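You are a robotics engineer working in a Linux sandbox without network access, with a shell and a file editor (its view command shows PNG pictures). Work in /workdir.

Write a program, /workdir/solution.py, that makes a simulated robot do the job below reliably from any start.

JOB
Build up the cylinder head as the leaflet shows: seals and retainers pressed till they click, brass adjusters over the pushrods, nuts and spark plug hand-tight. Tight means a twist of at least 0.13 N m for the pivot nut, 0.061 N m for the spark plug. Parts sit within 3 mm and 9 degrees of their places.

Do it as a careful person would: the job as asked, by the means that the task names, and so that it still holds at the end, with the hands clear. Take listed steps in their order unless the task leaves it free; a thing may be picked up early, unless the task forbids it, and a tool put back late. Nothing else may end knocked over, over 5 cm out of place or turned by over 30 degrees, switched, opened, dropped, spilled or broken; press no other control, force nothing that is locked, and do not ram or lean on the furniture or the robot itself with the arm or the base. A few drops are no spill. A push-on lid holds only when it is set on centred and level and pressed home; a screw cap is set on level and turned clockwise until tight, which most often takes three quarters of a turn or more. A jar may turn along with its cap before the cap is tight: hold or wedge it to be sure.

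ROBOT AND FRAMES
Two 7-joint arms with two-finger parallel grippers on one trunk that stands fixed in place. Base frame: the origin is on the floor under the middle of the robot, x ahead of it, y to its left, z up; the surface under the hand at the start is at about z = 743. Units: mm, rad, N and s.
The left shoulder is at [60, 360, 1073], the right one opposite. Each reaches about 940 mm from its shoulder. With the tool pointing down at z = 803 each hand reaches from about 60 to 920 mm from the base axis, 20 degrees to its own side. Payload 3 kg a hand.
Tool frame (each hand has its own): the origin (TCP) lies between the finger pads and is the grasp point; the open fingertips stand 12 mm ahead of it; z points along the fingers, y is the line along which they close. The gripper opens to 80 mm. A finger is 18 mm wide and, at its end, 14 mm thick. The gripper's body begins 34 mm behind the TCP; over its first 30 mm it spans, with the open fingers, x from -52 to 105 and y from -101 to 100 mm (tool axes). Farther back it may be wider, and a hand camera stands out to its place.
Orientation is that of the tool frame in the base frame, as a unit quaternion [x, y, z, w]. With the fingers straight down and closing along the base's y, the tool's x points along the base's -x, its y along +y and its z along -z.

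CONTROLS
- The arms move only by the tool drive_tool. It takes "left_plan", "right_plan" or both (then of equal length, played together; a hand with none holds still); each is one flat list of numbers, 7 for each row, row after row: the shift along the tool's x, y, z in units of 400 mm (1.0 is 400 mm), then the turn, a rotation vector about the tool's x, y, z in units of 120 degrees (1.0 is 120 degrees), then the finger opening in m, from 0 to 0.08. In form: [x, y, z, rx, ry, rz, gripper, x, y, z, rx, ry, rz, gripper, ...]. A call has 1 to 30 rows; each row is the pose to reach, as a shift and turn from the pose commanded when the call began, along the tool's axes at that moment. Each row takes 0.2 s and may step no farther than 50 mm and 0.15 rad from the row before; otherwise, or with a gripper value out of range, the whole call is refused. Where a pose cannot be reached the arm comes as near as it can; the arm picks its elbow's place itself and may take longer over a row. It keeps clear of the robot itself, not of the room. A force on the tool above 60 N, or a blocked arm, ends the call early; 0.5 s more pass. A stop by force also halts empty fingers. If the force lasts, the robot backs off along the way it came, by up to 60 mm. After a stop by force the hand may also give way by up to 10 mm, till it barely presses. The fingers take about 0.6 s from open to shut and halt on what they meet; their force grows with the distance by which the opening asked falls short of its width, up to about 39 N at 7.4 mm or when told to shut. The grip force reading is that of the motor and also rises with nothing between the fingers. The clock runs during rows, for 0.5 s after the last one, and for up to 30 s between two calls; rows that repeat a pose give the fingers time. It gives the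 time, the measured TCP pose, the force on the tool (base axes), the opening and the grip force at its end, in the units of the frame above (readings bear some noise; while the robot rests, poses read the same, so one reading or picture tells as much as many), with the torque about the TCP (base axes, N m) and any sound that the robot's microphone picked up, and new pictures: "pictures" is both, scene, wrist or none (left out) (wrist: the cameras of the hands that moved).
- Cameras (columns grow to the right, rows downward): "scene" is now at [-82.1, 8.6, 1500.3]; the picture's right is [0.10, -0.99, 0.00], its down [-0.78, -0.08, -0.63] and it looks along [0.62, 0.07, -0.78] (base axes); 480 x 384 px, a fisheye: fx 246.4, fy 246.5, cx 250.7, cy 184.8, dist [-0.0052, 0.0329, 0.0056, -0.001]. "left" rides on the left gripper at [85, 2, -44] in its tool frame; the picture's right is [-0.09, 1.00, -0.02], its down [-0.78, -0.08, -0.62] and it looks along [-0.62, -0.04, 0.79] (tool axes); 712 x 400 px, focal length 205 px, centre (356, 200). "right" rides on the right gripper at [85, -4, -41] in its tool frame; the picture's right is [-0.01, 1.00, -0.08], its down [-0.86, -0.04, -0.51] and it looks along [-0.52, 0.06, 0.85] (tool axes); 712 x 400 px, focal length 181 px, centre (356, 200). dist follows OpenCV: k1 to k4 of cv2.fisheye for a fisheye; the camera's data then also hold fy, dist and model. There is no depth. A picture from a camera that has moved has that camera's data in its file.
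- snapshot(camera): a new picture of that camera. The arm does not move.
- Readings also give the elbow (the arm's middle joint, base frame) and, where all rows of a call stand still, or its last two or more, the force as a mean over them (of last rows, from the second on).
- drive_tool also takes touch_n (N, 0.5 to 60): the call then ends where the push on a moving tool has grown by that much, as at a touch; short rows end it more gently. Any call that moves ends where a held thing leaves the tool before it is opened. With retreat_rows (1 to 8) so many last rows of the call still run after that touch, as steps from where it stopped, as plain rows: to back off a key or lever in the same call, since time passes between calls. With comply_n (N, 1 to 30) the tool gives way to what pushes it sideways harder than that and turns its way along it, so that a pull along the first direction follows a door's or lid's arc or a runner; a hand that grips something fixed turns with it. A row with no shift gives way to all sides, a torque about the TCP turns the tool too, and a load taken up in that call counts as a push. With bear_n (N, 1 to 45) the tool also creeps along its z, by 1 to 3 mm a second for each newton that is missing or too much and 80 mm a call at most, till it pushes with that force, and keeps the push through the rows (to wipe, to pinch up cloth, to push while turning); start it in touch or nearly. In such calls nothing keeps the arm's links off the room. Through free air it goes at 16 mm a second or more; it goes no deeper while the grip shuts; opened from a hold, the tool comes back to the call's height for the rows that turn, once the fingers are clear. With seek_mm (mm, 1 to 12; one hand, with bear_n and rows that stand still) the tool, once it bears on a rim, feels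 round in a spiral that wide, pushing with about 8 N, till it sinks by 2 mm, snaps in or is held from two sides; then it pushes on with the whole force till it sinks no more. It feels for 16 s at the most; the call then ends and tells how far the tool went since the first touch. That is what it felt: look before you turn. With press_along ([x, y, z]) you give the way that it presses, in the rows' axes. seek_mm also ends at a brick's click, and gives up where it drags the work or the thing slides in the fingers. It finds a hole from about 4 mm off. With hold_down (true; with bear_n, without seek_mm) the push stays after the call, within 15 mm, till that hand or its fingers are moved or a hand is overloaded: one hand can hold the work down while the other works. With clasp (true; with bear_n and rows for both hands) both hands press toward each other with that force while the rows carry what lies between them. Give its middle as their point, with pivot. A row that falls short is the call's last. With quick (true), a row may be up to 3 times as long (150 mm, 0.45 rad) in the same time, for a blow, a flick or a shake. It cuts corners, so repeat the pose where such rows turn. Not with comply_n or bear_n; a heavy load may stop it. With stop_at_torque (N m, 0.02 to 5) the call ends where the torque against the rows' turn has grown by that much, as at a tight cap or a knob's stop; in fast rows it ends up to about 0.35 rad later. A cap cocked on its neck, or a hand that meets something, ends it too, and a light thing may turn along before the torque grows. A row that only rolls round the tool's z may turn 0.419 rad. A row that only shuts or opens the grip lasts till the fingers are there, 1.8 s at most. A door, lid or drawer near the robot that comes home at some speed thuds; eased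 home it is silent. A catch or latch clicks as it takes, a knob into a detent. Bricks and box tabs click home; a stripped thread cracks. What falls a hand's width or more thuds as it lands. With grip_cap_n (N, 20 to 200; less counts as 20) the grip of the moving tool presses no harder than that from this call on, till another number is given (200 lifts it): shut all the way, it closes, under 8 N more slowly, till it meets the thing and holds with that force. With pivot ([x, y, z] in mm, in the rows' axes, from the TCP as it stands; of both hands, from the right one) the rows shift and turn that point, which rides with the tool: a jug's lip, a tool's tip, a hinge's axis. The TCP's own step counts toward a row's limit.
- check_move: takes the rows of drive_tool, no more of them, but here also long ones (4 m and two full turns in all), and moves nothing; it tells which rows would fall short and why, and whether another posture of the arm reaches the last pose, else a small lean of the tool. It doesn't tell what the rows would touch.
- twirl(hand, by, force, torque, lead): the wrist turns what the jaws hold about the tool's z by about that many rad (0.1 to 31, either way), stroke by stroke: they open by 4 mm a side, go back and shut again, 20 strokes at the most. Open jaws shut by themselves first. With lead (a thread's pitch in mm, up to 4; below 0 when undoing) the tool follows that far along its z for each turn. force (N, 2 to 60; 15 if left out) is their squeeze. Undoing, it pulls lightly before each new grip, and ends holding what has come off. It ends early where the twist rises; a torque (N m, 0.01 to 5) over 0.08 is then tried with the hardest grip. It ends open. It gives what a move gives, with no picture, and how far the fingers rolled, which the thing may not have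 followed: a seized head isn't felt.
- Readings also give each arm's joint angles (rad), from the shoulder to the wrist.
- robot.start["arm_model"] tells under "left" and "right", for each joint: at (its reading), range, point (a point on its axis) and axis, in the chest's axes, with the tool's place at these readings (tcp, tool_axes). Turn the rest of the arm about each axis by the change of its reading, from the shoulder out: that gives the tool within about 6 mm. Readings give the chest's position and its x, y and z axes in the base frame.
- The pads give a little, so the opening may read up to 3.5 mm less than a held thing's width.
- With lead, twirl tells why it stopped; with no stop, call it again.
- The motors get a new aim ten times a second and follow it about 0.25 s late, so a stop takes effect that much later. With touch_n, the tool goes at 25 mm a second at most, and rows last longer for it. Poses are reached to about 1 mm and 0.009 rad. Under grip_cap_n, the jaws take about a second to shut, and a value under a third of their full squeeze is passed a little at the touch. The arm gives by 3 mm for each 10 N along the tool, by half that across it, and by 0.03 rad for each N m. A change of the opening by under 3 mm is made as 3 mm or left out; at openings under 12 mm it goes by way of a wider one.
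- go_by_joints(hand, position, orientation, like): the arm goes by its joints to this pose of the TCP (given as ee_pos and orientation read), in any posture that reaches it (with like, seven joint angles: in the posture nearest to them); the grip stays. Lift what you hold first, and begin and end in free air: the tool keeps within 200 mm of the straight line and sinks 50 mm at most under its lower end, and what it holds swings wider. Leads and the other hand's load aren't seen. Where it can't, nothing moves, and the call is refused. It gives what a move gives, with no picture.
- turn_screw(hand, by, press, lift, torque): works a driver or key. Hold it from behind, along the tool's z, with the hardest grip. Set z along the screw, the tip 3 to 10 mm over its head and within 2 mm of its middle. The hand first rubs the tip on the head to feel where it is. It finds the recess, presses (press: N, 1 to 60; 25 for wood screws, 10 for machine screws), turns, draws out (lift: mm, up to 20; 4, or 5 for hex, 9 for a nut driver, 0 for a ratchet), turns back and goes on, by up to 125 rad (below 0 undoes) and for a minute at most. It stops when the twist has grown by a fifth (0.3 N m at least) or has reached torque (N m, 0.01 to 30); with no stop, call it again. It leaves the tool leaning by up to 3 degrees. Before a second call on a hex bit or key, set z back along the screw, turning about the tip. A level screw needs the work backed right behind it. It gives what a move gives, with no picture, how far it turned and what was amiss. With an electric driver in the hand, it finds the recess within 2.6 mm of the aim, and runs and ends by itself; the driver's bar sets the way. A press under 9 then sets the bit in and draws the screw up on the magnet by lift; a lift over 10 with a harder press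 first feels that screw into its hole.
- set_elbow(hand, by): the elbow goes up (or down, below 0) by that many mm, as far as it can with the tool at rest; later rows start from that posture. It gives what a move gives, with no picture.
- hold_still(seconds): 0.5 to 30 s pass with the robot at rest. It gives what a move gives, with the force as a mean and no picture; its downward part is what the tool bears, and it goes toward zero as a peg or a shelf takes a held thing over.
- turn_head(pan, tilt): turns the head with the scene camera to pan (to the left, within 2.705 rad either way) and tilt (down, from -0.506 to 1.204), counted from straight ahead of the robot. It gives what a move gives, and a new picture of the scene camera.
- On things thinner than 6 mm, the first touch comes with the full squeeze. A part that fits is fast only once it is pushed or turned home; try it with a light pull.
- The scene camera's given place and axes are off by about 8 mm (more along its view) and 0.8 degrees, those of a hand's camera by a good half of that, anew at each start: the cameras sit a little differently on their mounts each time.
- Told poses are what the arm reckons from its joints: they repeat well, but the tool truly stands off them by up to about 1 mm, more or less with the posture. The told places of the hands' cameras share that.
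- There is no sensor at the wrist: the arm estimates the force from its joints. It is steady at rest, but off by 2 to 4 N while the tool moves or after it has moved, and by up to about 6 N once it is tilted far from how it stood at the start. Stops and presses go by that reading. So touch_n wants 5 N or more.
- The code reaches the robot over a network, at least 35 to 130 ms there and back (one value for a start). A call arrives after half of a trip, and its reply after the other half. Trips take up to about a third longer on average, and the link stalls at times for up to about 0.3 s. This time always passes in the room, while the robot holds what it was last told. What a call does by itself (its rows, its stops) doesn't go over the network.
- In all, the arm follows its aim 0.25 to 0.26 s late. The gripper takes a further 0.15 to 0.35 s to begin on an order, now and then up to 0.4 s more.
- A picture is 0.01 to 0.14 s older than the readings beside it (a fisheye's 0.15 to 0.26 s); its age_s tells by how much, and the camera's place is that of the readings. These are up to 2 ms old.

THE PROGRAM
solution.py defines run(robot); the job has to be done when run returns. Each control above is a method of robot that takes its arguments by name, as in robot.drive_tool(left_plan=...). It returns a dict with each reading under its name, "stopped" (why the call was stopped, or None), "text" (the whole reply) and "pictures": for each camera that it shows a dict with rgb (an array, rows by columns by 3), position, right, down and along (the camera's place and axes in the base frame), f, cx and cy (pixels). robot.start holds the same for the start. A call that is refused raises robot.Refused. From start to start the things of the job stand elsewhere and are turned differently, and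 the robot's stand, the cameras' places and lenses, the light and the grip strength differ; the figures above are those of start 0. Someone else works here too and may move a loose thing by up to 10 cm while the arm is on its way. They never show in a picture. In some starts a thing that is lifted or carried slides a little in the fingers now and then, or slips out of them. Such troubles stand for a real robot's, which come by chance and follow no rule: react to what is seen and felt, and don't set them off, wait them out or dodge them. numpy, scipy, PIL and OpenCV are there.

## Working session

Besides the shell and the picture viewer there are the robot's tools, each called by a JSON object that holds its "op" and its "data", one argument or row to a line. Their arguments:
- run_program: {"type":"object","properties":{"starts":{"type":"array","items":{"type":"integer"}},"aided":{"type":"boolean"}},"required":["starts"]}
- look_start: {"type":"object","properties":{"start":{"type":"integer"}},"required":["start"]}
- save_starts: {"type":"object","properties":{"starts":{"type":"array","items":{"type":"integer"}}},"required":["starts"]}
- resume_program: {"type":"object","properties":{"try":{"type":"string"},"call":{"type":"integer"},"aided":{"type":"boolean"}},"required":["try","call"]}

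Start 0 reads:
t: 0.0
left_ee_pos: [587.9, 161.8, 1057.9]
left_orientation: [0.0, 1.0, 0.0, 0.0]
left_ft_force: [0.0, 0.0, 0.0]
left_torque: [0.0, 0.0, 0.0]
left_opening: 80.0
left_gripper_force: 0.0
left_joint angles: [0.229, 0.061, 0.133, 2.028, -0.009, 1.052, 0.365]
left_elbow: [155.9, 326.0, 1383.1]
right_ee_pos: [519.0, -350.1, 1082.8]
right_orientation: [-0.001, 1.0, -0.001, -0.001]
right_ft_force: [0.0, 0.0, 0.0]
right_torque: [0.0, 0.0, 0.0]
right_opening: 80.0
right_gripper_force: 0.0
right_joint angles: [0.033, -0.272, -0.01, 2.339, -0.005, 1.077, 0.024]
right_elbow: [54.2, -361.0, 1400.1]
chest position: [-0.1, -0.1, 1072.9]
chest axes: [[1.0, 0.0, 0.0], [0.0, 1.0, 0.0], [0.0, 0.0, 1.0]]
head pan, tilt: [0.105, 0.894]
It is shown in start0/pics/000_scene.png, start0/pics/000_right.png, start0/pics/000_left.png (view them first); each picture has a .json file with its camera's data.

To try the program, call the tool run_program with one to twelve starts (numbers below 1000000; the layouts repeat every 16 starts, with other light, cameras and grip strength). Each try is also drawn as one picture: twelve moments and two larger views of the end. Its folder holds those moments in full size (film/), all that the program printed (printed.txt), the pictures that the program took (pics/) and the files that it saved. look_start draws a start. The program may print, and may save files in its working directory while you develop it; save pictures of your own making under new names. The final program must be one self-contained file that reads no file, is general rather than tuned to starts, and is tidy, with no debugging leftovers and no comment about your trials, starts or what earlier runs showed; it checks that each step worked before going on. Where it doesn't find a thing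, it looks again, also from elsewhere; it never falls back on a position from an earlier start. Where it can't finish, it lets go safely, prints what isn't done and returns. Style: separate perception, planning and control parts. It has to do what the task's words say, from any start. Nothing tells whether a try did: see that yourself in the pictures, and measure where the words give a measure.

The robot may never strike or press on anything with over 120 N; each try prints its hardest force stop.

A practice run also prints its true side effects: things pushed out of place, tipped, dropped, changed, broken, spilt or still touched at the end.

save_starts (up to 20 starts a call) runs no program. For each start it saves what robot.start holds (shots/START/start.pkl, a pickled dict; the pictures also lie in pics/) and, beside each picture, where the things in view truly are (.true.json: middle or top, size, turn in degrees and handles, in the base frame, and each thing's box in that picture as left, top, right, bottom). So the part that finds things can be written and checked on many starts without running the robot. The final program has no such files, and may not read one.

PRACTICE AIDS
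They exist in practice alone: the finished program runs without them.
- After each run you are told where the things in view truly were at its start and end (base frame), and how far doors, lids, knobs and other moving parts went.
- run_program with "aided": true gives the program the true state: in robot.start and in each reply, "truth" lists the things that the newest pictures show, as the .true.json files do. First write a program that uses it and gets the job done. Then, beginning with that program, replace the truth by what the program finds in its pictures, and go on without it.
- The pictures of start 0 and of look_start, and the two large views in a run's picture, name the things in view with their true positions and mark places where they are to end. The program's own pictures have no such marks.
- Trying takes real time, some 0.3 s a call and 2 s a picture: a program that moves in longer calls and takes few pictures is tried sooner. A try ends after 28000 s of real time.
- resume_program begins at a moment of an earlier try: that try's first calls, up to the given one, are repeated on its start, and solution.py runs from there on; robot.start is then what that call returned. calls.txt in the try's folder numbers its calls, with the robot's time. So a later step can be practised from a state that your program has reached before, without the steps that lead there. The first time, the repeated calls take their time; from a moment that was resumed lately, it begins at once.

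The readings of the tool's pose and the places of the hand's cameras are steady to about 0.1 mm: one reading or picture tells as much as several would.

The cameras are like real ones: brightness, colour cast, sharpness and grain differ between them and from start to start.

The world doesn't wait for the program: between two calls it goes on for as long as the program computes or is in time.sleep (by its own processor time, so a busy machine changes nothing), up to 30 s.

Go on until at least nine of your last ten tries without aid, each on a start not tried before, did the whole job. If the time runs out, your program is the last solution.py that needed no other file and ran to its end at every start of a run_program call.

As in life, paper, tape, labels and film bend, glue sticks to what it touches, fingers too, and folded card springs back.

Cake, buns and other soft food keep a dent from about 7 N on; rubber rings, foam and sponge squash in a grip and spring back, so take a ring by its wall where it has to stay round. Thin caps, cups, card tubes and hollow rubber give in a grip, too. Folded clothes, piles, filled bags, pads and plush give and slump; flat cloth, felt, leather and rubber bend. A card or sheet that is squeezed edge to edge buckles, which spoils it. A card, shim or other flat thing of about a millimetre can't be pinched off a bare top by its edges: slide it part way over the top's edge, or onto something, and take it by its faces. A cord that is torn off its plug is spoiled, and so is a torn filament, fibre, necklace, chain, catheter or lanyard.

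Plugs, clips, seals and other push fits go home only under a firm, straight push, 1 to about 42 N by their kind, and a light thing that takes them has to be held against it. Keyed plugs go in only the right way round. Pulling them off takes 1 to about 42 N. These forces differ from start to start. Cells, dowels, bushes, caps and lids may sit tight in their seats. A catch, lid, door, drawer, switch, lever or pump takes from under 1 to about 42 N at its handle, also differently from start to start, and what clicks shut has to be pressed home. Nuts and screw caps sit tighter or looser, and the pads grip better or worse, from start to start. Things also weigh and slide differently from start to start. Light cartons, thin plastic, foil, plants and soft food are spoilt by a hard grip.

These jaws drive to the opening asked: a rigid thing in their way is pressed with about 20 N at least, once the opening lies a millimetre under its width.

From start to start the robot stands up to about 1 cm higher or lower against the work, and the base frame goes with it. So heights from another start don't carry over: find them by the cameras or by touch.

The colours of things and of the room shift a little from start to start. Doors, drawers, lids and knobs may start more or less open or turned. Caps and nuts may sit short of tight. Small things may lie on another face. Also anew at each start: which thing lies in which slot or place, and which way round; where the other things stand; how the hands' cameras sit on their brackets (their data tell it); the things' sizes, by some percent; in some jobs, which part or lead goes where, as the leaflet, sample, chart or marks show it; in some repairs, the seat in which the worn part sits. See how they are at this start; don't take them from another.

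```bash
cd /workdir; ls -laR . | head -50; cat start0/pics/*.json; nproc; free -g; python3 -c "import cv2, scipy, numpy; print(cv2.__version__, scipy.__version__, numpy.__version__)"; pip list 2>/dev/null
```

```text
.:
total 16
drwxr-xr-x  4 agent agent 4096 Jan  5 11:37 .
drwxr-xr-x 22 root  root  4096 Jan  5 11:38 ..
drwxr-xr-x  2 agent agent 4096 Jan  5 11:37 pics
drwxr-xr-x  3 agent agent 4096 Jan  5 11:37 start0

./pics:
total 8
drwxr-xr-x 2 agent agent 4096 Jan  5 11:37 .
drwxr-xr-x 4 agent agent 4096 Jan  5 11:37 ..

./start0:
total 12
drwxr-xr-x 3 agent agent 4096 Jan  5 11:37 .
drwxr-xr-x 4 agent agent 4096 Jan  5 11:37 ..
drwxr-xr-x 2 agent agent 4096 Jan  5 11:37 pics

./start0/pics:
total 984
drwxr-xr-x 2 agent agent   4096 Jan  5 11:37 .
drwxr-xr-x 3 agent agent   4096 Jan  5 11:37 ..
-rw-r--r-- 1 agent agent    195 Jan  1  1970 000_left.json
-rw-r--r-- 1 agent agent 366657 Jan  1  1970 000_left.png
-rw-r--r-- 1 agent agent    196 Jan  1  1970 000_right.json
-rw-r--r-- 1 agent agent 329129 Jan  1  1970 000_right.png
-rw-r--r-- 1 agent agent    269 Jan  1  1970 000_scene.json
-rw-r--r-- 1 agent agent 283359 Jan  1  1970 000_scene.png
{"position": [501.7, 163.2, 1101.7], "right": [0.0886, 0.996, 0.0174], "down": [0.782, -0.0803, 0.6181], "along": [0.6169, -0.0411, -0.7859], "f": 205.1, "cx": 356.0, "cy": 200.0, "age_s": 0.099}{"position": [435.4, -354.8, 1125.1], "right": [0.0041, 0.9971, 0.076], "down": [0.8577, -0.0426, 0.5124], "along": [0.5142, 0.0631, -0.8554], "f": 180.6, "cx": 356.0, "cy": 200.0, "age_s": 0.122}{"position": [-82.1, 8.6, 1500.3], "right": [0.1041, -0.9946, 0.0], "down": [-0.7756, -0.0812, -0.626], "along": [0.6226, 0.0652, -0.7798], "f": 246.4, "cx": 250.7, "cy": 184.8, "fy": 246.5, "dist": [-0.0052, 0.0329, 0.0056, -0.001], "model": "fisheye",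 "age_s": 0.207}2
               total        used        free      shared  buff/cache   available
Mem:               3           0           3           0           0           3
Swap:              0           0           0
4.12.0 1.16.1 2.3.5
```

View /workdir/start0/pics/000_scene.png

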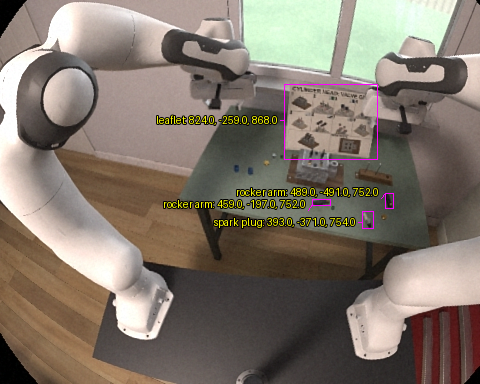

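View /workdir/start0/pics/000_right.png

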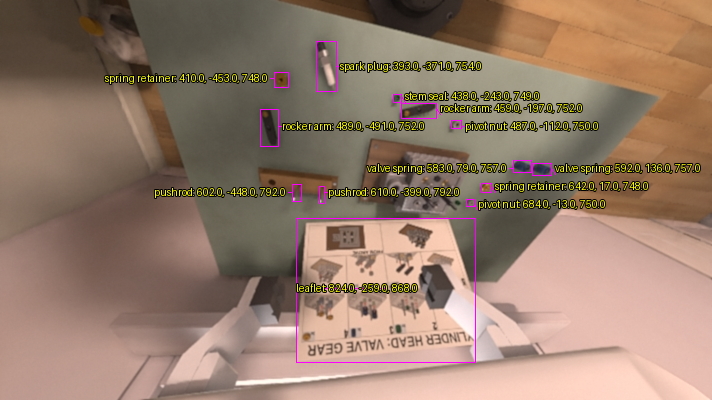

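View /workdir/start0/pics/000_left.png

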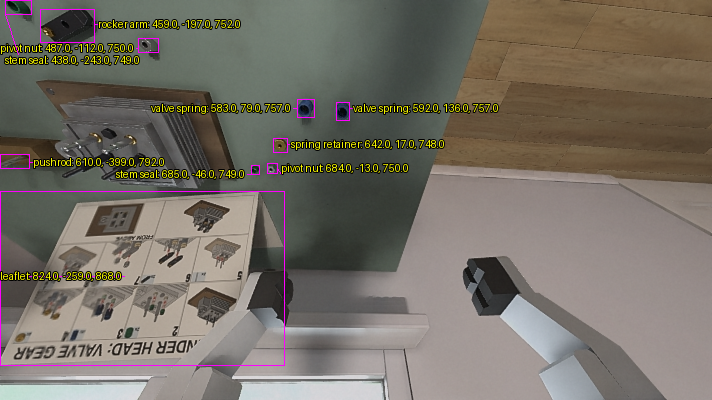

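{"op": "save_starts", "data": {
  "starts": [0,1,2,3,4,5,6,7,8,9,10,11,12,13,14,15]
}}

```text
shots/0: start.pkl, pics/000_scene.true.json, pics/000_right.true.json, pics/000_left.true.json
shots/1: start.pkl, pics/000_scene.true.json, pics/000_right.true.json, pics/000_left.true.json
shots/2: start.pkl, pics/000_scene.true.json, pics/000_right.true.json, pics/000_left.true.json
shots/3: start.pkl, pics/000_scene.true.json, pics/000_right.true.json, pics/000_left.true.json
shots/4: start.pkl, pics/000_scene.true.json, pics/000_right.true.json, pics/000_left.true.json
shots/5: start.pkl, pics/000_scene.true.json, pics/000_right.true.json, pics/000_left.true.json
shots/6: start.pkl, pics/000_scene.true.json, pics/000_right.true.json, pics/000_left.true.json
shots/7: start.pkl, pics/000_scene.true.json, pics/000_right.true.json, pics/000_left.true.json
shots/8: start.pkl, pics/000_scene.true.json, pics/000_right.true.json, pics/000_left.true.json
shots/9: start.pkl, pics/000_scene.true.json, pics/000_right.true.json, pics/000_left.true.json
shots/10: start.pkl, pics/000_scene.true.json, pics/000_right.true.json, pics/000_left.true.json
shots/11: start.pkl, pics/000_scene.true.json, pics/000_right.true.json, pics/000_left.true.json
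shots/12: start.pkl, pics/000_scene.true.json, pics/000_right.true.json, pics/000_left.true.json
shots/13: start.pkl, pics/000_scene.true.json, pics/000_right.true.json, pics/000_left.true.json
shots/14: start.pkl, pics/000_scene.true.json, pics/000_right.true.json, pics/000_left.true.json
shots/15: start.pkl, pics/000_scene.true.json, pics/000_right.true.json, pics/000_left.true.json
```

```bash
cd /workdir; ls -R shots | head -40; cat shots/0/pics/*scene*.true.json
```

```text
shots:
0
1
10
11
12
13
14
15
2
3
4
5
6
7
8
9

shots/0:
pics
start.pkl

shots/0/pics:
000_left.json
000_left.png
000_left.true.json
000_right.json
000_right.png
000_right.true.json
000_scene.json
000_scene.png
000_scene.true.json

shots/1:
pics
start.pkl

shots/1/pics:
000_left.json
000_left.png
{"time_s": 0.0, "things": [{"name": "valve spring", "centre": [592.0, 136.0, 757.0], "size": [21.0, 21.0, 27.0], "yaw": -175.0, "tilt": 0, "foot_top_z": [743.0, 770.0]}, {"name": "pushrod", "centre": [610.0, -399.0, 792.0], "size": [6.0, 6.0, 89.0], "yaw": 81.0, "tilt": 0, "foot_top_z": [747.0, 837.0]}, {"name": "rocker arm", "centre": [459.0, -197.0, 752.0], "size": [16.0, 65.0, 18.0], "yaw": -168.0, "tilt": 0, "foot_top_z": [743.0, 761.0], "box": [312, 199, 330, 205]}, {"name": "valve spring", "centre": [583.0, 79.0, 757.0], "size": [21.0, 21.0, 27.0], "yaw": 162.0, "tilt": 0, "foot_top_z": [743.0, 770.0]}, {"name": "pushrod", "centre": [602.0, -448.0, 792.0], "size": [6.0, 6.0, 89.0], "yaw": 81.0, "tilt": 0, "foot_top_z": [747.0, 837.0]}, {"name": "rocker arm", "centre": [489.0, -491.0, 752.0], "size": [16.0, 65.0, 18.0], "yaw": 91.0, "tilt": 0, "foot_top_z": [743.0, 761.0], "box": [385, 193, 393, 208]}, {"name": "stem seal", "centre": [685.0, -46.0, 749.0], "size": [13.0, 13.0, 11.0], "yaw": -167.0,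 "tilt": 0, "foot_top_z": [743.0, 754.0]}, {"name": "spring retainer", "centre": [410.0, -453.0, 748.0], "size": [22.0, 22.0, 8.0], "yaw": 67.0, "tilt": 0, "foot_top_z": [743.0, 752.0]}, {"name": "pivot nut", "centre": [487.0, -112.0, 750.0], "size": [14.0, 16.0, 13.0], "yaw": -60.0, "tilt": 0, "foot_top_z": [743.0, 756.0]}, {"name": "stem seal", "centre": [438.0, -243.0, 749.0], "size": [13.0, 13.0, 11.0], "yaw": 70.0, "tilt": 0, "foot_top_z": [743.0, 754.0]}, {"name": "spring retainer", "centre": [642.0, 17.0, 748.0], "size": [22.0, 22.0, 8.0], "yaw": -92.0, "tilt": 0, "foot_top_z": [743.0, 752.0]}, {"name": "pivot nut", "centre": [684.0, -13.0, 750.0], "size": [14.0, 16.0, 13.0], "yaw": -133.0, "tilt": 0, "foot_top_z": [743.0, 756.0]}, {"name": "spark plug", "centre": [393.0, -371.0, 754.0], "size": [21.0, 24.0, 69.0], "yaw": 16.0, "tilt": 90, "foot_top_z": [743.0, 764.0], "box": [362, 211, 373, 228]}, {"name": "leaflet", "centre": [824.0, -259.0, 868.0], "size": [395.0, 181.0, 250.0], "yaw": -91.0, "tilt": 0, "foot_top_z": [743.0, 993.0], "box": [284, 84, 377, 159]}]}
```

```bash
cd /workdir; cat > showtruth.py <<'E'
import json,sys,pickle
for s in range(16):
    seen={}
    for c in ['scene','left','right']:
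        d=json.load(open(f'shots/{s}/pics/000_{c}.true.json'))
        for t in d['things']:
            seen[(t['name'],tuple(t['centre']))]=t
    print('START',s, [k for k in d.keys()])
    for k in sorted(seen):
        t=seen[k]; print('  ',t['name'],t['centre'],t['size'],t['yaw'],t['tilt'],t['foot_top_z'],{a:b for a,b in t.items() if a not in('name','centre','size','yaw','tilt','foot_top_z','box')} or '')
E
python3 showtruth.py | head -100; python3 -c "
import pickle
d=pickle.load(open('shots/0/start.pkl','rb'))
for k,v in d.items():
    if k!='pictures': print(k,v)
for k,v in d['pictures'].items(): print(k,{a:(b if a!='rgb' else b.shape) for a,b in v.items()})
"
```

```text
START 0 ['time_s', 'things']
   leaflet [824.0, -259.0, 868.0] [395.0, 181.0, 250.0] -91.0 0 [743.0, 993.0] 
   pivot nut [487.0, -112.0, 750.0] [14.0, 16.0, 13.0] -60.0 0 [743.0, 756.0] 
   pivot nut [684.0, -13.0, 750.0] [14.0, 16.0, 13.0] -133.0 0 [743.0, 756.0] 
   pushrod [602.0, -448.0, 792.0] [6.0, 6.0, 89.0] 81.0 0 [747.0, 837.0] 
   pushrod [610.0, -399.0, 792.0] [6.0, 6.0, 89.0] 81.0 0 [747.0, 837.0] 
   rocker arm [459.0, -197.0, 752.0] [16.0, 65.0, 18.0] -168.0 0 [743.0, 761.0] 
   rocker arm [489.0, -491.0, 752.0] [16.0, 65.0, 18.0] 91.0 0 [743.0, 761.0] 
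   spark plug [393.0, -371.0, 754.0] [21.0, 24.0, 69.0] 16.0 90 [743.0, 764.0] 
   spring retainer [410.0, -453.0, 748.0] [22.0, 22.0, 8.0] 67.0 0 [743.0, 752.0] 
   spring retainer [642.0, 17.0, 748.0] [22.0, 22.0, 8.0] -92.0 0 [743.0, 752.0] 
   stem seal [438.0, -243.0, 749.0] [13.0, 13.0, 11.0] 70.0 0 [743.0, 754.0] 
   stem seal [685.0, -46.0, 749.0] [13.0, 13.0, 11.0] -167.0 0 [743.0, 754.0] 
   valve spring [583.0, 79.0, 757.0] [21.0, 21.0, 27.0] 162.0 0 [743.0, 770.0] 
   valve spring [592.0, 136.0, 757.0] [21.0, 21.0, 27.0] -175.0 0 [743.0, 770.0] 
START 1 ['time_s', 'things']
   leaflet [740.0, -10.0, 859.0] [391.0, 179.0, 247.0] -87.0 0 [735.0, 983.0] 
   pivot nut [469.0, -137.0, 742.0] [14.0, 17.0, 13.0] -84.0 0 [735.0, 749.0] 
   pivot nut [707.0, 264.0, 742.0] [14.0, 17.0, 13.0] 54.0 0 [735.0, 749.0] 
   pushrod [546.0, -192.0, 786.0] [6.0, 6.0, 93.0] 92.0 0 [740.0, 833.0] 
   pushrod [549.0, -244.0, 786.0] [6.0, 6.0, 93.0] 92.0 0 [740.0, 833.0] 
   rocker arm [283.0, 263.0, 745.0] [17.0, 68.0, 19.0] -103.0 0 [735.0, 754.0] 
   rocker arm [320.0, -147.0, 745.0] [17.0, 68.0, 19.0] -171.0 0 [735.0, 754.0] 
   spark plug [623.0, -350.0, 746.0] [21.0, 25.0, 72.0] -177.0 90 [735.0, 757.0] 
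   spring retainer [436.0, 257.0, 740.0] [23.0, 23.0, 9.0] -80.0 0 [736.0, 744.0] 
   spring retainer [610.0, 70.0, 740.0] [23.0, 23.0, 9.0] 47.0 0 [736.0, 744.0] 
   stem seal [471.0, -244.0, 741.0] [13.0, 13.0, 11.0] 67.0 0 [736.0, 747.0] 
   stem seal [500.0, 224.0, 741.0] [13.0, 13.0, 11.0] 12.0 0 [736.0, 747.0] 
   valve spring [364.0, 186.0, 749.0] [22.0, 22.0, 28.0] -50.0 0 [736.0, 763.0] 
   valve spring [600.0, -12.0, 749.0] [22.0, 22.0, 28.0] 30.0 0 [736.0, 763.0] 
START 2 ['time_s', 'things']
   leaflet [775.0, 93.0, 869.0] [397.0, 182.0, 250.0] -75.0 0 [744.0, 995.0] 
   pivot nut [417.0, 125.0, 751.0] [14.0, 16.0, 13.0] 31.0 0 [744.0, 757.0] 
   pivot nut [497.0, -76.0, 751.0] [14.0, 16.0, 13.0] -15.0 0 [744.0, 757.0] 
   pushrod [681.0, -164.0, 794.0] [6.0, 6.0, 92.0] 105.0 0 [748.0, 840.0] 
   pushrod [694.0, -213.0, 794.0] [6.0, 6.0, 92.0] 105.0 0 [748.0, 840.0] 
   rocker arm [463.0, 328.0, 753.0] [16.0, 67.0, 18.0] -36.0 0 [744.0, 762.0] 
   rocker arm [493.0, 194.0, 753.0] [16.0, 67.0, 18.0] -157.0 0 [744.0, 762.0] 
   spark plug [771.0, -237.0, 755.0] [21.0, 24.0, 71.0] -95.0 90 [744.0, 765.0] 
   spring retainer [535.0, 142.0, 748.0] [22.0, 22.0, 9.0] 42.0 0 [744.0, 753.0] 
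   spring retainer [589.0, 276.0, 748.0] [22.0, 22.0, 9.0] 35.0 0 [744.0, 753.0] 
   stem seal [578.0, -111.0, 750.0] [13.0, 13.0, 11.0] 156.0 0 [744.0, 755.0] 
   stem seal [578.0, 161.0, 750.0] [13.0, 13.0, 11.0] -121.0 0 [744.0, 755.0] 
   valve spring [355.0, 72.0, 758.0] [22.0, 22.0, 27.0] 63.0 0 [744.0, 772.0] 
   valve spring [459.0, -18.0, 758.0] [22.0, 22.0, 27.0] -85.0 0 [744.0, 772.0] 
START 3 ['time_s', 'things']
   leaflet [864.0, -157.0, 864.0] [400.0, 183.0, 252.0] -90.0 0 [738.0, 991.0] 
   pivot nut [650.0, 146.0, 745.0] [13.0, 16.0, 12.0] -71.0 0 [738.0, 751.0] 
   pivot nut [712.0, 8.0, 745.0] [13.0, 16.0, 12.0] -126.0 0 [738.0, 751.0] 
   pushrod [658.0, -367.0, 785.0] [6.0, 6.0, 86.0] 86.0 1 [742.0, 829.0] 
   pushrod [661.0, -319.0, 785.0] [6.0, 6.0, 86.0] 86.0 1 [742.0, 829.0] 
   rocker arm [449.0, -228.0, 747.0] [15.0, 63.0, 17.0] -71.0 0 [738.0, 756.0] 
   rocker arm [571.0, -440.0, 747.0] [15.0, 63.0, 17.0] 58.0 0 [738.0, 756.0] 
   spark plug [516.0, -405.0, 748.0] [20.0, 23.0, 67.0] 1.0 90 [738.0, 758.0] 
   spring retainer [465.0, 123.0, 742.0] [21.0, 21.0, 8.0] 35.0 0 [738.0, 746.0] 
   spring retainer [573.0, -285.0, 742.0] [21.0, 21.0, 8.0] -44.0 0 [738.0, 746.0] 
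   stem seal [530.0, -38.0, 744.0] [12.0, 12.0, 11.0] 169.0 0 [738.0, 749.0] 
   stem seal [540.0, -293.0, 744.0] [12.0, 12.0, 11.0] -17.0 0 [738.0, 749.0] 
   valve spring [431.0, 25.0, 751.0] [21.0, 21.0, 26.0] 43.0 0 [738.0, 764.0] 
   valve spring [602.0, 173.0, 751.0] [21.0, 21.0, 26.0] -129.0 0 [738.0, 764.0] 
START 4 ['time_s', 'things']
   pivot nut [552.0, -84.0, 748.0] [13.0, 15.0, 12.0] 31.0 0 [741.0, 754.0] 
   pivot nut [558.0, 10.0, 748.0] [13.0, 15.0, 12.0] -115.0 0 [741.0, 754.0] 
   pushrod [698.0, -429.0, 788.0] [6.0, 6.0, 85.0] 83.0 1 [745.0, 830.0] 
   pushrod [709.0, -360.0, 788.0] [6.0, 6.0, 85.0] 96.0 1 [745.0, 830.0] 
   rocker arm [493.0, -186.0, 750.0] [15.0, 62.0, 17.0] -139.0 0 [741.0, 758.0] 
   rocker arm [500.0, -459.0, 750.0] [15.0, 62.0, 17.0] -145.0 0 [741.0, 758.0] 
   spark plug [470.0, -270.0, 751.0] [20.0, 23.0, 66.0] -9.0 90 [741.0, 761.0] 
   spring retainer [593.0, -564.0, 745.0] [21.0, 21.0, 8.0] -14.0 0 [742.0, 749.0] 
   spring retainer [623.0, 58.0, 745.0] [21.0, 21.0, 8.0] -110.0 0 [742.0, 749.0] 
   stem seal [459.0, -344.0, 747.0] [12.0, 12.0, 10.0] -128.0 0 [741.0, 752.0] 
   valve spring [507.0, -106.0, 754.0] [20.0, 20.0, 25.0] 97.0 0 [741.0, 767.0] 
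   valve spring [726.0, -303.0, 754.0] [20.0, 20.0, 25.0] 171.0 0 [741.0, 767.0] 
START 5 ['time_s', 'things']
   leaflet [912.0, -147.0, 862.0] [394.0, 181.0, 249.0] -92.0 0 [737.0, 986.0] 
   pivot nut [557.0, -272.0, 743.0] [13.0, 16.0, 13.0] 111.0 0 [737.0, 750.0] 
   pivot nut [647.0, -422.0, 743.0] [13.0, 16.0, 13.0] 94.0 0 [737.0, 750.0] 
   pushrod [700.0, -405.0, 784.0] [6.0, 6.0, 87.0] 83.0 1 [741.0, 828.0] 
   pushrod [706.0, -358.0, 784.0] [6.0, 6.0, 87.0] 83.0 1 [741.0, 828.0] 
   rocker arm [502.0, -159.0, 746.0] [15.0, 64.0, 17.0] 2.0 0 [737.0, 755.0] 
   rocker arm [621.0, -346.0, 746.0] [15.0, 64.0, 17.0] 66.0 0 [737.0, 755.0] 
   spark plug [670.0, -247.0, 765.0] [20.0, 23.0, 67.0] -44.0 90 [755.0, 775.0] 
   spring retainer [606.0, -284.0, 741.0] [21.0, 21.0, 8.0] -19.0 0 [737.0, 745.0] 
   stem seal [547.0, -143.0, 742.0] [12.0, 12.0, 11.0] 122.0 0 [737.0, 748.0] 
   stem seal [577.0, 27.0, 742.0] [12.0, 12.0, 11.0] 177.0 0 [737.0, 748.0] 
   valve spring [543.0, -18.0, 750.0] [21.0, 21.0, 26.0] 2.0 0 [737.0, 763.0] 
   valve spring [669.0, 123.0, 750.0] [21.0, 21.0, 26.0] -71.0 0 [737.0, 763.0] 
START 6 ['time_s', 'things']
   pivot nut [330.0, -583.0, 744.0] [13.0, 15.0, 12.0] 62.0 0 [738.0, 750.0] 
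   pivot nut [763.0, -184.0, 744.0] [13.0, 15.0, 12.0] 152.0 0 [738.0, 750.0] 
   pushrod [501.0, -579.0, 784.0] [6.0, 6.0, 84.0] 56.0 1 [742.0, 826.0] 
   pushrod [527.0, -540.0, 784.0] [6.0, 6.0, 84.0] 56.0 1 [742.0, 826.0] 
   rocker arm [642.0, -176.0, 747.0] [15.0, 62.0, 17.0] 61.0 0 [738.0, 755.0] 
   rocker arm [726.0, -248.0, 747.0] [15.0, 62.0, 17.0] 63.0 0 [738.0, 755.0] 
   spark plug [339.0, -526.0, 748.0] [19.0, 22.0, 65.0] -108.0 90 [738.0, 758.0] 
   spring retainer [527.0, -218.0, 742.0] [21.0, 21.0, 8.0] -142.0 0 [738.0, 746.0] 
   spring retainer [707.0, -32.0, 742.0] [21.0, 21.0, 8.0] -122.0 0 [738.0, 746.0] 
   stem seal [516.0, -272.0, 743.0] [12.0, 12.0, 10.0] 20.0 0 [738.0, 749.0] 
   valve spring [645.0, 47.0, 751.0] [20.0, 20.0, 25.0] -74.0 0 [738.0, 763.0] 
   valve spring [806.0, -229.0, 751.0] [20.0, 20.0, 25.0] -122.0 0 [738.0, 763.0] 
stopped None
text t: 0.0
left_ee_pos: [587.9, 161.8, 1057.9]
left_orientation: [0.0, 1.0, 0.0, 0.0]
left_ft_force: [0.0, 0.0, 0.0]
left_torque: [0.0, 0.0, 0.0]
left_opening: 80.0
left_gripper_force: 0.0
left_joint angles: [0.229, 0.061, 0.133, 2.028, -0.009, 1.052, 0.365]
left_elbow: [155.9, 326.0, 1383.1]
right_ee_pos: [519.0, -350.1, 1082.8]
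right_orientation: [-0.001, 1.0, -0.001, -0.001]
right_ft_force: [0.0, 0.0, 0.0]
right_torque: [0.0, 0.0, 0.0]
right_opening: 80.0
right_gripper_force: 0.0
right_joint angles: [0.033, -0.272, -0.01, 2.339, -0.005, 1.077, 0.024]
right_elbow: [54.2, -361.0, 1400.1]
chest position: [-0.1, -0.1, 1072.9]
chest axes: [[1.0, 0.0, 0.0], [0.0, 1.0, 0.0], [0.0, 0.0, 1.0]]
head pan, tilt: [0.105, 0.894]
t 0.0
left_ee_pos [587.9, 161.8, 1057.9]
left_orientation [0.0, 1.0, 0.0, 0.0]
left_ft_force [0.0, 0.0, 0.0]
left_torque [0.0, 0.0, 0.0]
left_opening 80.0
left_gripper_force 0.0
left_joint angles [0.229, 0.061, 0.133, 2.028, -0.009, 1.052, 0.365]
left_elbow [155.9, 326.0, 1383.1]
right_ee_pos [519.0, -350.1, 1082.8]
right_orientation [-0.001, 1.0, -0.001, -0.001]
right_ft_force [0.0, 0.0, 0.0]
right_torque [0.0, 0.0, 0.0]
right_opening 80.0
right_gripper_force 0.0
right_joint angles [0.033, -0.272, -0.01, 2.339, -0.005, 1.077, 0.024]
right_elbow [54.2, -361.0, 1400.1]
chest position [-0.1, -0.1, 1072.9]
chest axes [[1.0, 0.0, 0.0], [0.0, 1.0, 0.0], [0.0, 0.0, 1.0]]
head pan, tilt [0.105, 0.894]
arm_model {'left': {'at': [0.22881, 0.06109, 0.13247, 2.02825, -0.00908, 1.05313, 0.36512], 'range': [[-2.86234, 2.86234], [-1.72788, 1.72788], [-2.86234, 2.86234], [0.10472, 3.03687], [-2.86234, 2.86234], [-0.57596, 3.12414], [-3.64774, 2.07694]], 'point': [[60.0, 360.0, 0.0], [60.0, 360.0, 0.0], [78.8, 355.6, 315.4], [155.8, 326.5, 310.4], [505.8, 193.3, 191.9], [505.8, 193.3, 191.9], [587.9, 161.8, 84.9]], 'axis': [[0.0, 0.0, -1.0], [0.2269, 0.9739, 0.0], [-0.0595, 0.0139, -0.9981], [0.3533, 0.9355, -0.0081], [-0.8113, 0.3107, 0.4952], [0.3575, 0.9339, -0.0002], [0.0005, 0.0001, 1.0]], 'slides': [False, False, False, False, False, False, False], 'tcp': [587.9, 161.8, -15.1], 'tool_axes': [[-1.0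, 0.0005, 0.0005], [0.0005, 1.0, -0.0001], [-0.0005, -0.0001, -1.0]]}, 'right': {'at': [0.03368, -0.27262, -0.011, 2.33857, -0.00524, 1.07757, 0.02478], 'range': [[-2.86234, 2.86234], [-1.72788, 1.72788], [-2.86234, 2.86234], [0.10472, 3.03687], [-2.86234, 2.86234], [-0.57596, 3.12414], [-3.64774, 2.07694]], 'point': [[60.0, -360.0, 0.0], [60.0, -360.0, 0.0], [-25.0, -362.9, 304.3], [54.4, -361.1, 326.5], [431.4, -352.0, 216.7], [431.4, -352.0, 216.7], [519.1, -349.9, 109.5]], 'axis': [[0.0, 0.0, 1.0], [-0.0338, 0.9994, 0.0], [-0.2691, -0.0091, 0.9631], [-0.0232, 0.9997, 0.0029], [0.8796, 0.0218, -0.4752], [-0.0257, 0.9997, -0.0017], [-0.002, -0.0017, -1.0]], 'slides': [False, False, False, False, False, False, False], 'tcp': [518.9, -350.1, 9.5], 'tool_axes': [[-1.0, -0.0009, 0.002], [-0.0009, 1.0, -0.0017], [-0.002, -0.0017, -1.0]]}}
scene {'position': array([ -82.1,    8.6, 1500.3]), 'right': array([ 0.1041, -0.9946,  0.    ]), 'down': array([-0.7756, -0.0812, -0.626 ]), 'along': array([ 0.6226,  0.0652, -0.7798]), 'f': 246.4, 'cx': 250.7, 'cy': 184.8, 'fy': 246.5, 'dist': array([-0.0052,  0.0329,  0.0056, -0.001 ]), 'model': 'fisheye', 'age_s': 0.207, 'rgb': (384, 480, 3)}
right {'position': array([ 435.4, -354.8, 1125.1]), 'right': array([0.0041, 0.9971, 0.076 ]), 'down': array([ 0.8577, -0.0426,  0.5124]), 'along': array([ 0.5142,  0.0631, -0.8554]), 'f': 180.6, 'cx': 356.0, 'cy': 200.0, 'age_s': 0.122, 'rgb': (400, 712, 3)}
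left {'position': array([ 501.7,  163.2, 1101.7]), 'right': array([0.0886, 0.996 , 0.0174]), 'down': array([ 0.782 , -0.0803,  0.6181]), 'along': array([ 0.6169, -0.0411, -0.7859]), 'f': 205.1, 'cx': 356.0, 'cy': 200.0, 'age_s': 0.099, 'rgb': (400, 712, 3)}Traceback (most recent call last):
  File "/workdir/showtruth.py", line 10, in <module>
    t=seen[k]; print('  ',t['name'],t['centre'],t['size'],t['yaw'],t['tilt'],t['foot_top_z'],{a:b for a,b in t.items() if a not in('name','centre','size','yaw','tilt','foot_top_z','box')} or '')
               ~~~~~^^^^^^^^^^^^^^^^^^^^^^^^^^^^^^^^^^^^^^^^^^^^^^^^^^^^^^^^^^^^^^^^^^^^^^^^^^^^^^^^^^^^^^^^^^^^^^^^^^^^^^^^^^^^^^^^^^^^^^^^^^^^^^^^^^^^^^^^^^^^^^^^^^^^^^^^^^^^^^^^^^^^^^^^^^^^^^
BrokenPipeError: [Errno 32] Broken pipe
```

```bash
cd /workdir; mkdir -p v; python3 -c "
from PIL import Image
W=Image.new('RGB',(1600,1280))
for s in range(16):
    im=Image.open(f'shots/{s}/pics/000_scene.png').crop((100,40,420,296)).resize((400,320),Image.LANCZOS)
    W.paste(im,(s%4*400,s//4*320))
W.save('v/all_scene.png')
"
```

```text
(no output)
```

View /workdir/v/all_scene.png

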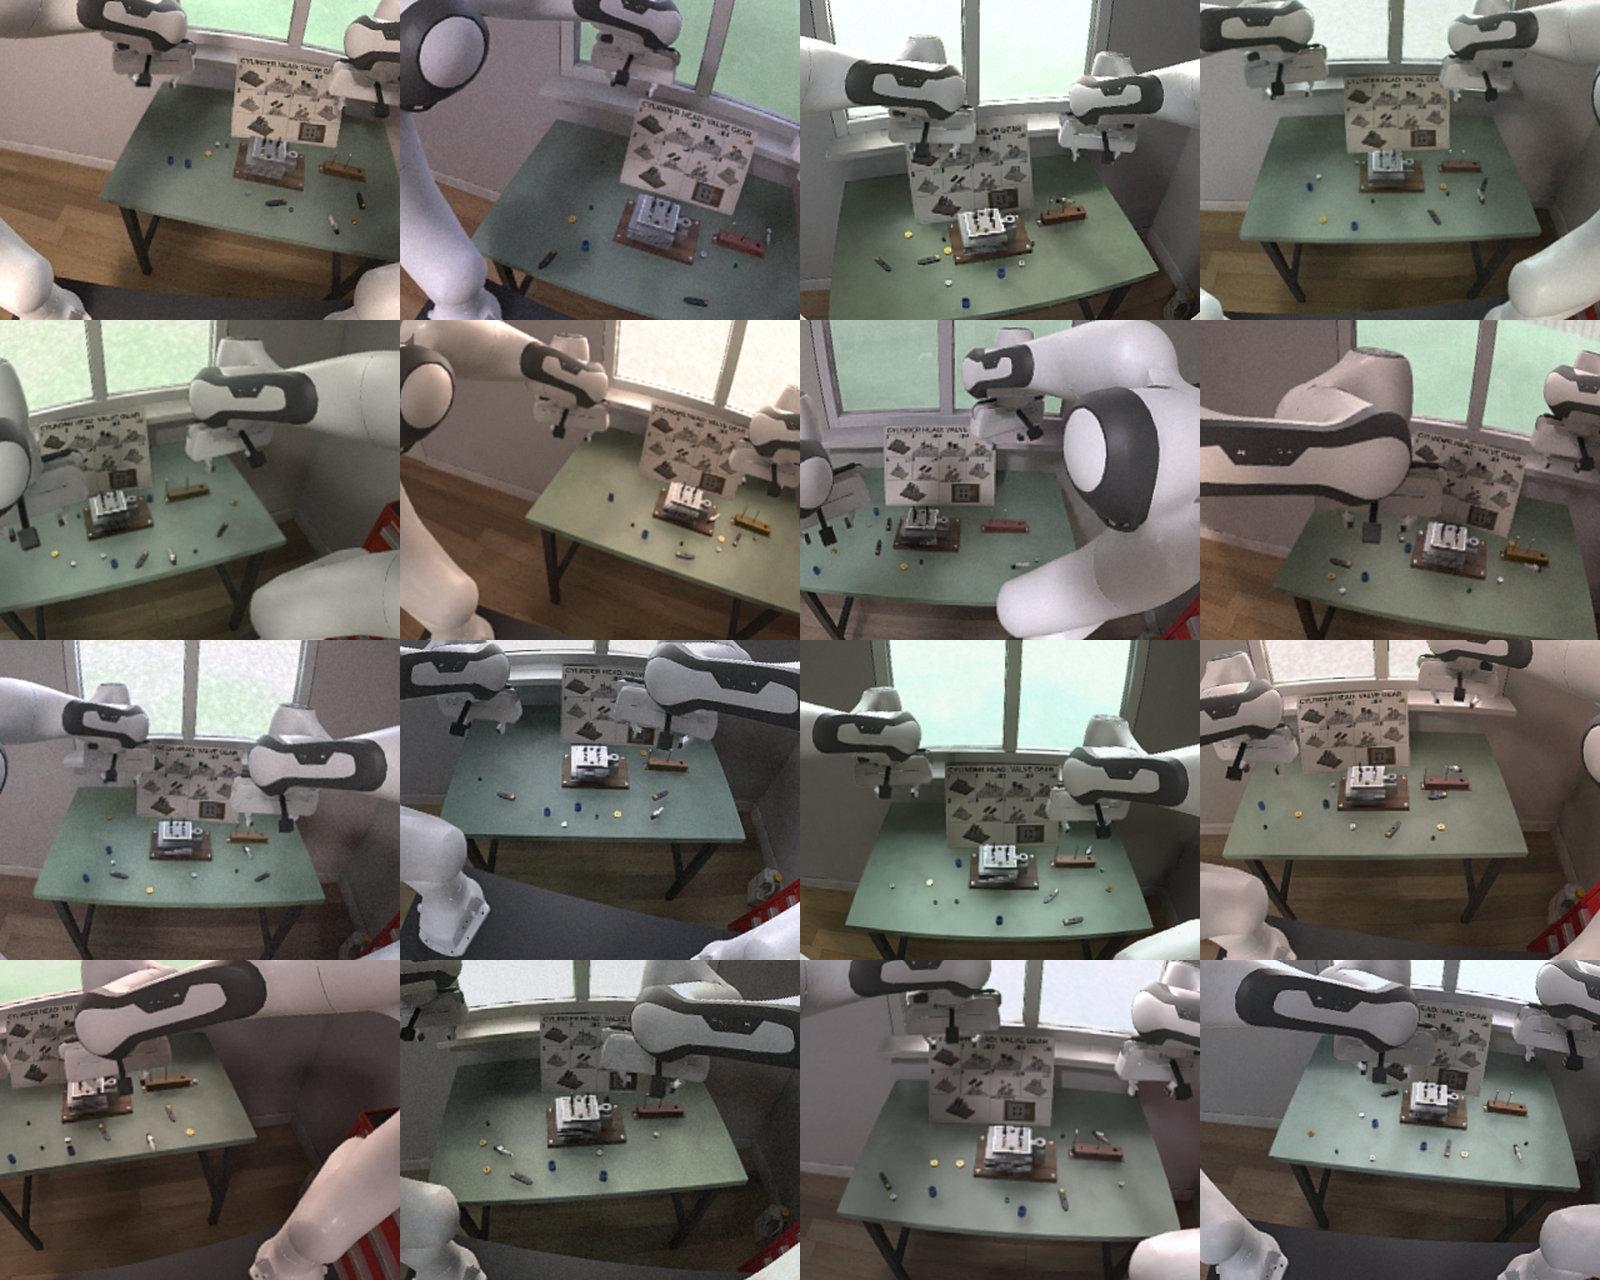

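```bash
cd /workdir; cat > showtruth.py <<'E'
import json,sys,pickle
for s in range(6,16):
    seen={}
    for c in ['scene','left','right']:
        d=json.load(open(f'shots/{s}/pics/000_{c}.true.json'))
        for t in d['things']:
            seen[(t['name'],tuple(t['centre']))]=t
    print('START',s, ' | '.join(f"{t['name'].split()[-1][:4]} {int(t['centre'][0])},{int(t['centre'][1])},{int(t['foot_top_z'][0])}"+(f" T{t['tilt']}" if t['tilt']>1 and t['name']!='spark plug' else '')+(f" y{int(t['yaw'])} L{t['size'][2]} T{t['tilt']}" if t['name'] in('leaflet','spark plug') else '') for k,t in sorted(seen.items())))
E
python3 showtruth.py; python3 -c "
import pickle
for s in range(16):
    d=pickle.load(open(f'shots/{s}/start.pkl','rb'))
    print(s,d['left_ee_pos'],d['right_ee_pos'],d['left_orientation'],[round(d['pictures'][c]['f']) for c in ('left','right','scene')],d['pictures']['left']['rgb'].shape,d['head pan, tilt'], d['chest position'])
"
```

```text
START 6 nut 330,-583,738 | nut 763,-184,738 | push 501,-579,742 | push 527,-540,742 | arm 642,-176,738 | arm 726,-248,738 | plug 339,-526,738 y-108 L65.0 T90 | reta 527,-218,738 | reta 707,-32,738 | seal 516,-272,738 | spri 645,47,738 | spri 806,-229,738
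START 7 nut 454,142,738 | nut 529,-326,738 | push 627,-432,742 | push 635,-382,742 | arm 560,165,738 | arm 701,-12,738 | plug 586,-448,738 y67 L71.0 T90 | reta 504,183,738 | reta 694,-400,738 | seal 488,-224,738 | seal 826,44,738 | spri 509,83,738 | spri 635,-38,738
START 8 leaf 974,-45,737 y-93 L263.0 T0 | nut 581,-63,737 | nut 623,216,737 | push 769,-224,741 | push 770,-272,741 | arm 570,185,737 | arm 580,-298,737 | plug 692,-264,737 y-163 L67.0 T90 | reta 515,78,737 | reta 877,277,737 | seal 607,-211,737 | seal 807,-316,737 | spri 542,294,737 | spri 679,241,737
START 9 nut 368,152,734 | push 674,-56,737 | push 703,-125,737 | arm 424,361,734 | arm 565,-117,734 | plug 490,-116,734 y-34 L67.0 T90 | reta 449,8,734 | reta 745,-38,734 | seal 424,67,734 | seal 469,479,734 | spri 395,213,734 | spri 438,129,734
START 10 nut 520,257,740 | nut 556,-482,740 | push 598,-377,744 | push 598,-303,744 | arm 360,-318,740 | arm 459,-263,740 | plug 652,-458,740 y-36 L70.0 T90 | reta 469,-481,740 | reta 537,130,740 | seal 457,106,740 | seal 459,39,740 | spri 379,-89,740 | spri 615,33,740
START 11 nut 498,212,735 | nut 675,328,735 | push 723,7,740 | push 740,-68,740 | arm 511,85,735 | arm 678,-43,735 | plug 837,-96,735 y81 L73.0 T90 | reta 525,408,735 | reta 546,-62,735 | seal 456,507,735 | seal 496,-40,735 | spri 538,556,735 | spri 577,323,735
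START 12 nut 600,123,732 | nut 764,-353,732 | push 774,-243,737 | push 778,-191,737 | arm 599,3,732 | arm 626,-221,732 | plug 518,-132,732 y-178 L74.0 T90 | reta 533,-258,732 | reta 792,403,732 | seal 594,211,732 | seal 719,263,732 | spri 549,115,732 | spri 567,314,732
START 13 nut 489,41,738 | nut 592,-130,738 | push 680,-87,742 | push 692,-138,742 | arm 367,249,738 | arm 684,42,757 | plug 447,327,738 y-107 L74.0 T90 | reta 377,361,738 | reta 475,409,738 | seal 557,421,738 | spri 406,20,738 | spri 418,170,738
START 14 leaf 841,-99,747 y-97 L262.0 T0 | nut 450,-459,747 | nut 459,209,747 | push 576,-411,751 | push 592,-333,751 | arm 417,-265,747 | arm 522,241,747 | plug 645,-454,747 y-146 L74.0 T90 | reta 573,17,747 | reta 582,94,747 | seal 434,-108,747 | seal 666,-323,747 | spri 389,-141,747 | spri 470,96,747
START 15 nut 395,85,745 | nut 556,138,745 | push 639,-352,748 | push 641,-305,748 | arm 453,-138,745 | arm 668,57,745 | plug 450,-367,745 y-169 L66.0 T90 | reta 435,-189,745 | reta 471,291,745 | seal 410,195,745 | seal 496,-406,745 | spri 449,-63,745 | spri 522,91,745
0 [587.9, 161.8, 1057.9] [519.0, -350.1, 1082.8] [0.0, 1.0, 0.0, 0.0] [205, 181, 246] (400, 712, 3) [0.105, 0.894] [-0.1, -0.1, 1072.9]
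1 [599.7, 180.3, 1115.4] [469.1, -292.3, 1119.5] [0.0, 1.0, 0.0, 0.0] [203, 215, 256] (400, 712, 3) [0.442, 0.86] [0.0, 0.1, 1072.9]
2 [559.0, 157.9, 1086.1] [608.5, -241.5, 1056.7] [0.0, 1.0, 0.0, 0.0] [218, 192, 267] (400, 712, 3) [0.058, 0.716] [-0.1, 0.2, 1072.9]
3 [567.7, 162.8, 1138.4] [584.1, -321.9, 1095.7] [-0.001, 1.0, 0.0, 0.0] [224, 200, 238] (400, 712, 3) [-0.08, 0.85] [0.1, 0.1, 1073.4]
4 [334.4, 33.2, 1141.2] [413.6, -386.4, 1090.6] [0.0, 1.0, 0.0, 0.0] [206, 220, 263] (400, 712, 3) [-0.415, 0.787] [0.1, -0.0, 1073.0]
5 [592.1, 243.5, 1036.0] [550.7, -277.4, 1043.9] [0.0, 1.0, 0.0, -0.001] [187, 193, 245] (400, 712, 3) [0.307, 0.84] [-0.1, 0.2, 1073.1]
6 [408.6, -44.5, 1095.4] [451.6, -513.9, 1127.6] [-0.001, 1.0, 0.0, 0.0] [211, 183, 258] (400, 712, 3) [-0.559, 0.719] [-0.1, -0.0, 1073.2]
7 [334.1, 37.6, 1135.6] [569.6, -391.9, 1144.5] [0.002, 1.0, 0.0, 0.002] [218, 212, 262] (400, 712, 3) [0.103, 0.744] [0.0, 0.1, 1072.9]
8 [669.1, 168.5, 1053.4] [469.8, -217.8, 1074.3] [0.0, 1.0, 0.0, 0.0] [211, 214, 237] (400, 712, 3) [0.024, 0.712] [0.0, 0.0, 1072.9]
9 [395.7, 358.8, 1050.2] [407.9, -42.9, 1097.2] [0.0, 1.0, 0.0, 0.0] [211, 217, 245] (400, 712, 3) [0.291, 0.991] [-0.1, 0.0, 1073.0]
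10 [559.4, 181.8, 1092.4] [430.2, -283.7, 1065.2] [0.0, 1.0, 0.0, 0.0] [215, 205, 238] (400, 712, 3) [-0.033, 0.709] [0.0, 0.1, 1072.9]
11 [388.5, 381.0, 1068.5] [654.9, -48.8, 1126.1] [0.0, 1.0, 0.0, 0.0] [205, 218, 249] (400, 712, 3) [0.162, 0.941] [-0.1, -0.0, 1073.0]
12 [476.8, 271.3, 1083.7] [407.0, -55.2, 1084.6] [0.0, 1.0, 0.0, -0.001] [206, 178, 258] (400, 712, 3) [-0.251, 0.899] [-0.2, 0.1, 1073.0]
13 [485.8, 455.5, 1137.3] [407.6, -51.7, 1100.9] [0.0, 1.0, -0.001, -0.001] [209, 219, 254] (400, 712, 3) [0.166, 0.927] [-0.0, -0.1, 1073.0]
14 [583.3, 10.1, 1150.5] [428.6, -406.7, 1123.4] [0.0, 1.0, 0.0, 0.0] [222, 197, 261] (400, 712, 3) [-0.065, 0.805] [-0.0, -0.2, 1073.0]
15 [407.1, 51.5, 1075.5] [434.5, -307.1, 1137.3] [0.0, 1.0, 0.0, 0.0] [181, 181, 245] (400, 712, 3) [0.098, 0.946] [-0.0, 0.1, 1073.1]
```

```bash
cd /workdir; mkdir -p dev; cat > dev/base.py <<'E'
import numpy as np, cv2, pickle, time
from scipy.spatial.transform import Rotation as Rot, Slerp

DOWN = np.array([[-1.,0,0],[0,1,0],[0,0,-1]])
def rz(a): return Rot.from_euler('z',a).as_matrix()
def ry(a): return Rot.from_euler('y',a).as_matrix()
def rx(a): return Rot.from_euler('x',a).as_matrix()
rad=np.radians

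class Rig:
    def __init__(s, robot):
        s.robot=robot; s.last=robot.start; s.grip={h:min(0.08,robot.start[h+'_opening']/1000) for h in('left','right')}; s.n=0
    def pose(s,h):
        return np.array(s.last[h+'_ee_pos'],float), Rot.from_quat(s.last[h+'_orientation']).as_matrix()
    def rows(s,h,way,step=45.,ang=0.14):
        p0,R0=s.pose(h); p,R=p0,R0; out=[]
        for w in way:
            q,Q=np.array(w[0],float),w[1]
            g=w[2] if len(w)>2 else s.grip[h]
            rv=Rot.from_matrix(R.T@Q).as_rotvec()
            n=max(1,int(np.ceil(max(np.linalg.norm(q-p)/step,np.linalg.norm(rv)/ang))))
            for i in range(1,n+1):
                pi=p+(q-p)*i/n; Ri=R@Rot.from_rotvec(rv*i/n).as_matrix()
                out.append((pi,Ri,g))
            p,R=q,Q; s.grip[h]=g
        return out
    def flat(s,h,rows):
        p0,R0=s.pose(h); f=[]
        for p,R,g in rows:
            f+=list(R0.T@(p-p0)/400)+list(Rot.from_matrix(R0.T@R).as_rotvec()/rad(120))+[g]
        return [float(x) for x in f]
    def go(s,h,way,step=45.,ang=0.13,pictures='none',**kw):
        rows=s.rows(h,way,step,ang)
        while rows:
            part,rows=rows[:20],rows[20:]
            s.last=s.robot.drive_tool(**{h+'_plan':s.flat(h,part)},pictures=pictures if not rows else 'none',**kw)
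            if s.last['stopped']: print('STOP',s.last['stopped']); break
        return s.last
    def cam(s,h):
        pic=s.robot.start['pictures'][h]
        p=np.array(s.robot.start[h+'_ee_pos']);R=Rot.from_quat(s.robot.start[h+'_orientation']).as_matrix()
        return R.T@(pic['position']-p), R.T@np.stack([pic['right'],pic['down'],pic['along']],1)
    def save(s,name):
        pickle.dump(s.last,open(name+'.pkl','wb'))
    def show(s,h,tag=''):
        r=s.last
        extra={k:v for k,v in r.items() if not k.startswith(('left','right','chest','head')) and k not in('text','pictures','truth','t','arm_model') and v is not None}
        print(tag,'t',r['t'],r[h+'_ee_pos'],'F',r[h+'_ft_force'],'T',r[h+'_torque'],'op',r[h+'_opening'],r[h+'_gripper_force'],extra)
E
cat > dev/e1.py <<'E'
def run(robot):
    g=Rig(robot); h='right'
    c,C=g.cam(h)
    print(robot.start.get('truth'))
    R=ry(rad(-38))@DOWN
    n=np.array([-250,0,90.]);n/=np.linalg.norm(n)
    k=0
    for (y,f,d) in [(-259,0.5,200),(-380,0.66,125),(-300,0.66,125),(-220,0.66,125),(-140,0.66,125),(-140,0.42,135),(-220,0.42,135),(-300,0.42,135),(-380,0.42,135)]:
        P=np.array([733+90*f,y,743+250*f])+n*d
        r=g.go(h,[(P-R@c,R)],pictures='wrist'); g.show(h); g.save(f'leaf{k}'); k+=1
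    print(r['text'])
    g.go(h,[([520,-300,1000],R),([560,-220,960],DOWN)],pictures='both');g.save('h0')
    g.go(h,[([630,-210,920],DOWN)],pictures='both');g.save('h1')
    print(g.last.get('truth'))
E
cat dev/base.py dev/e1.py > solution.py
```

```text
(no output)
```

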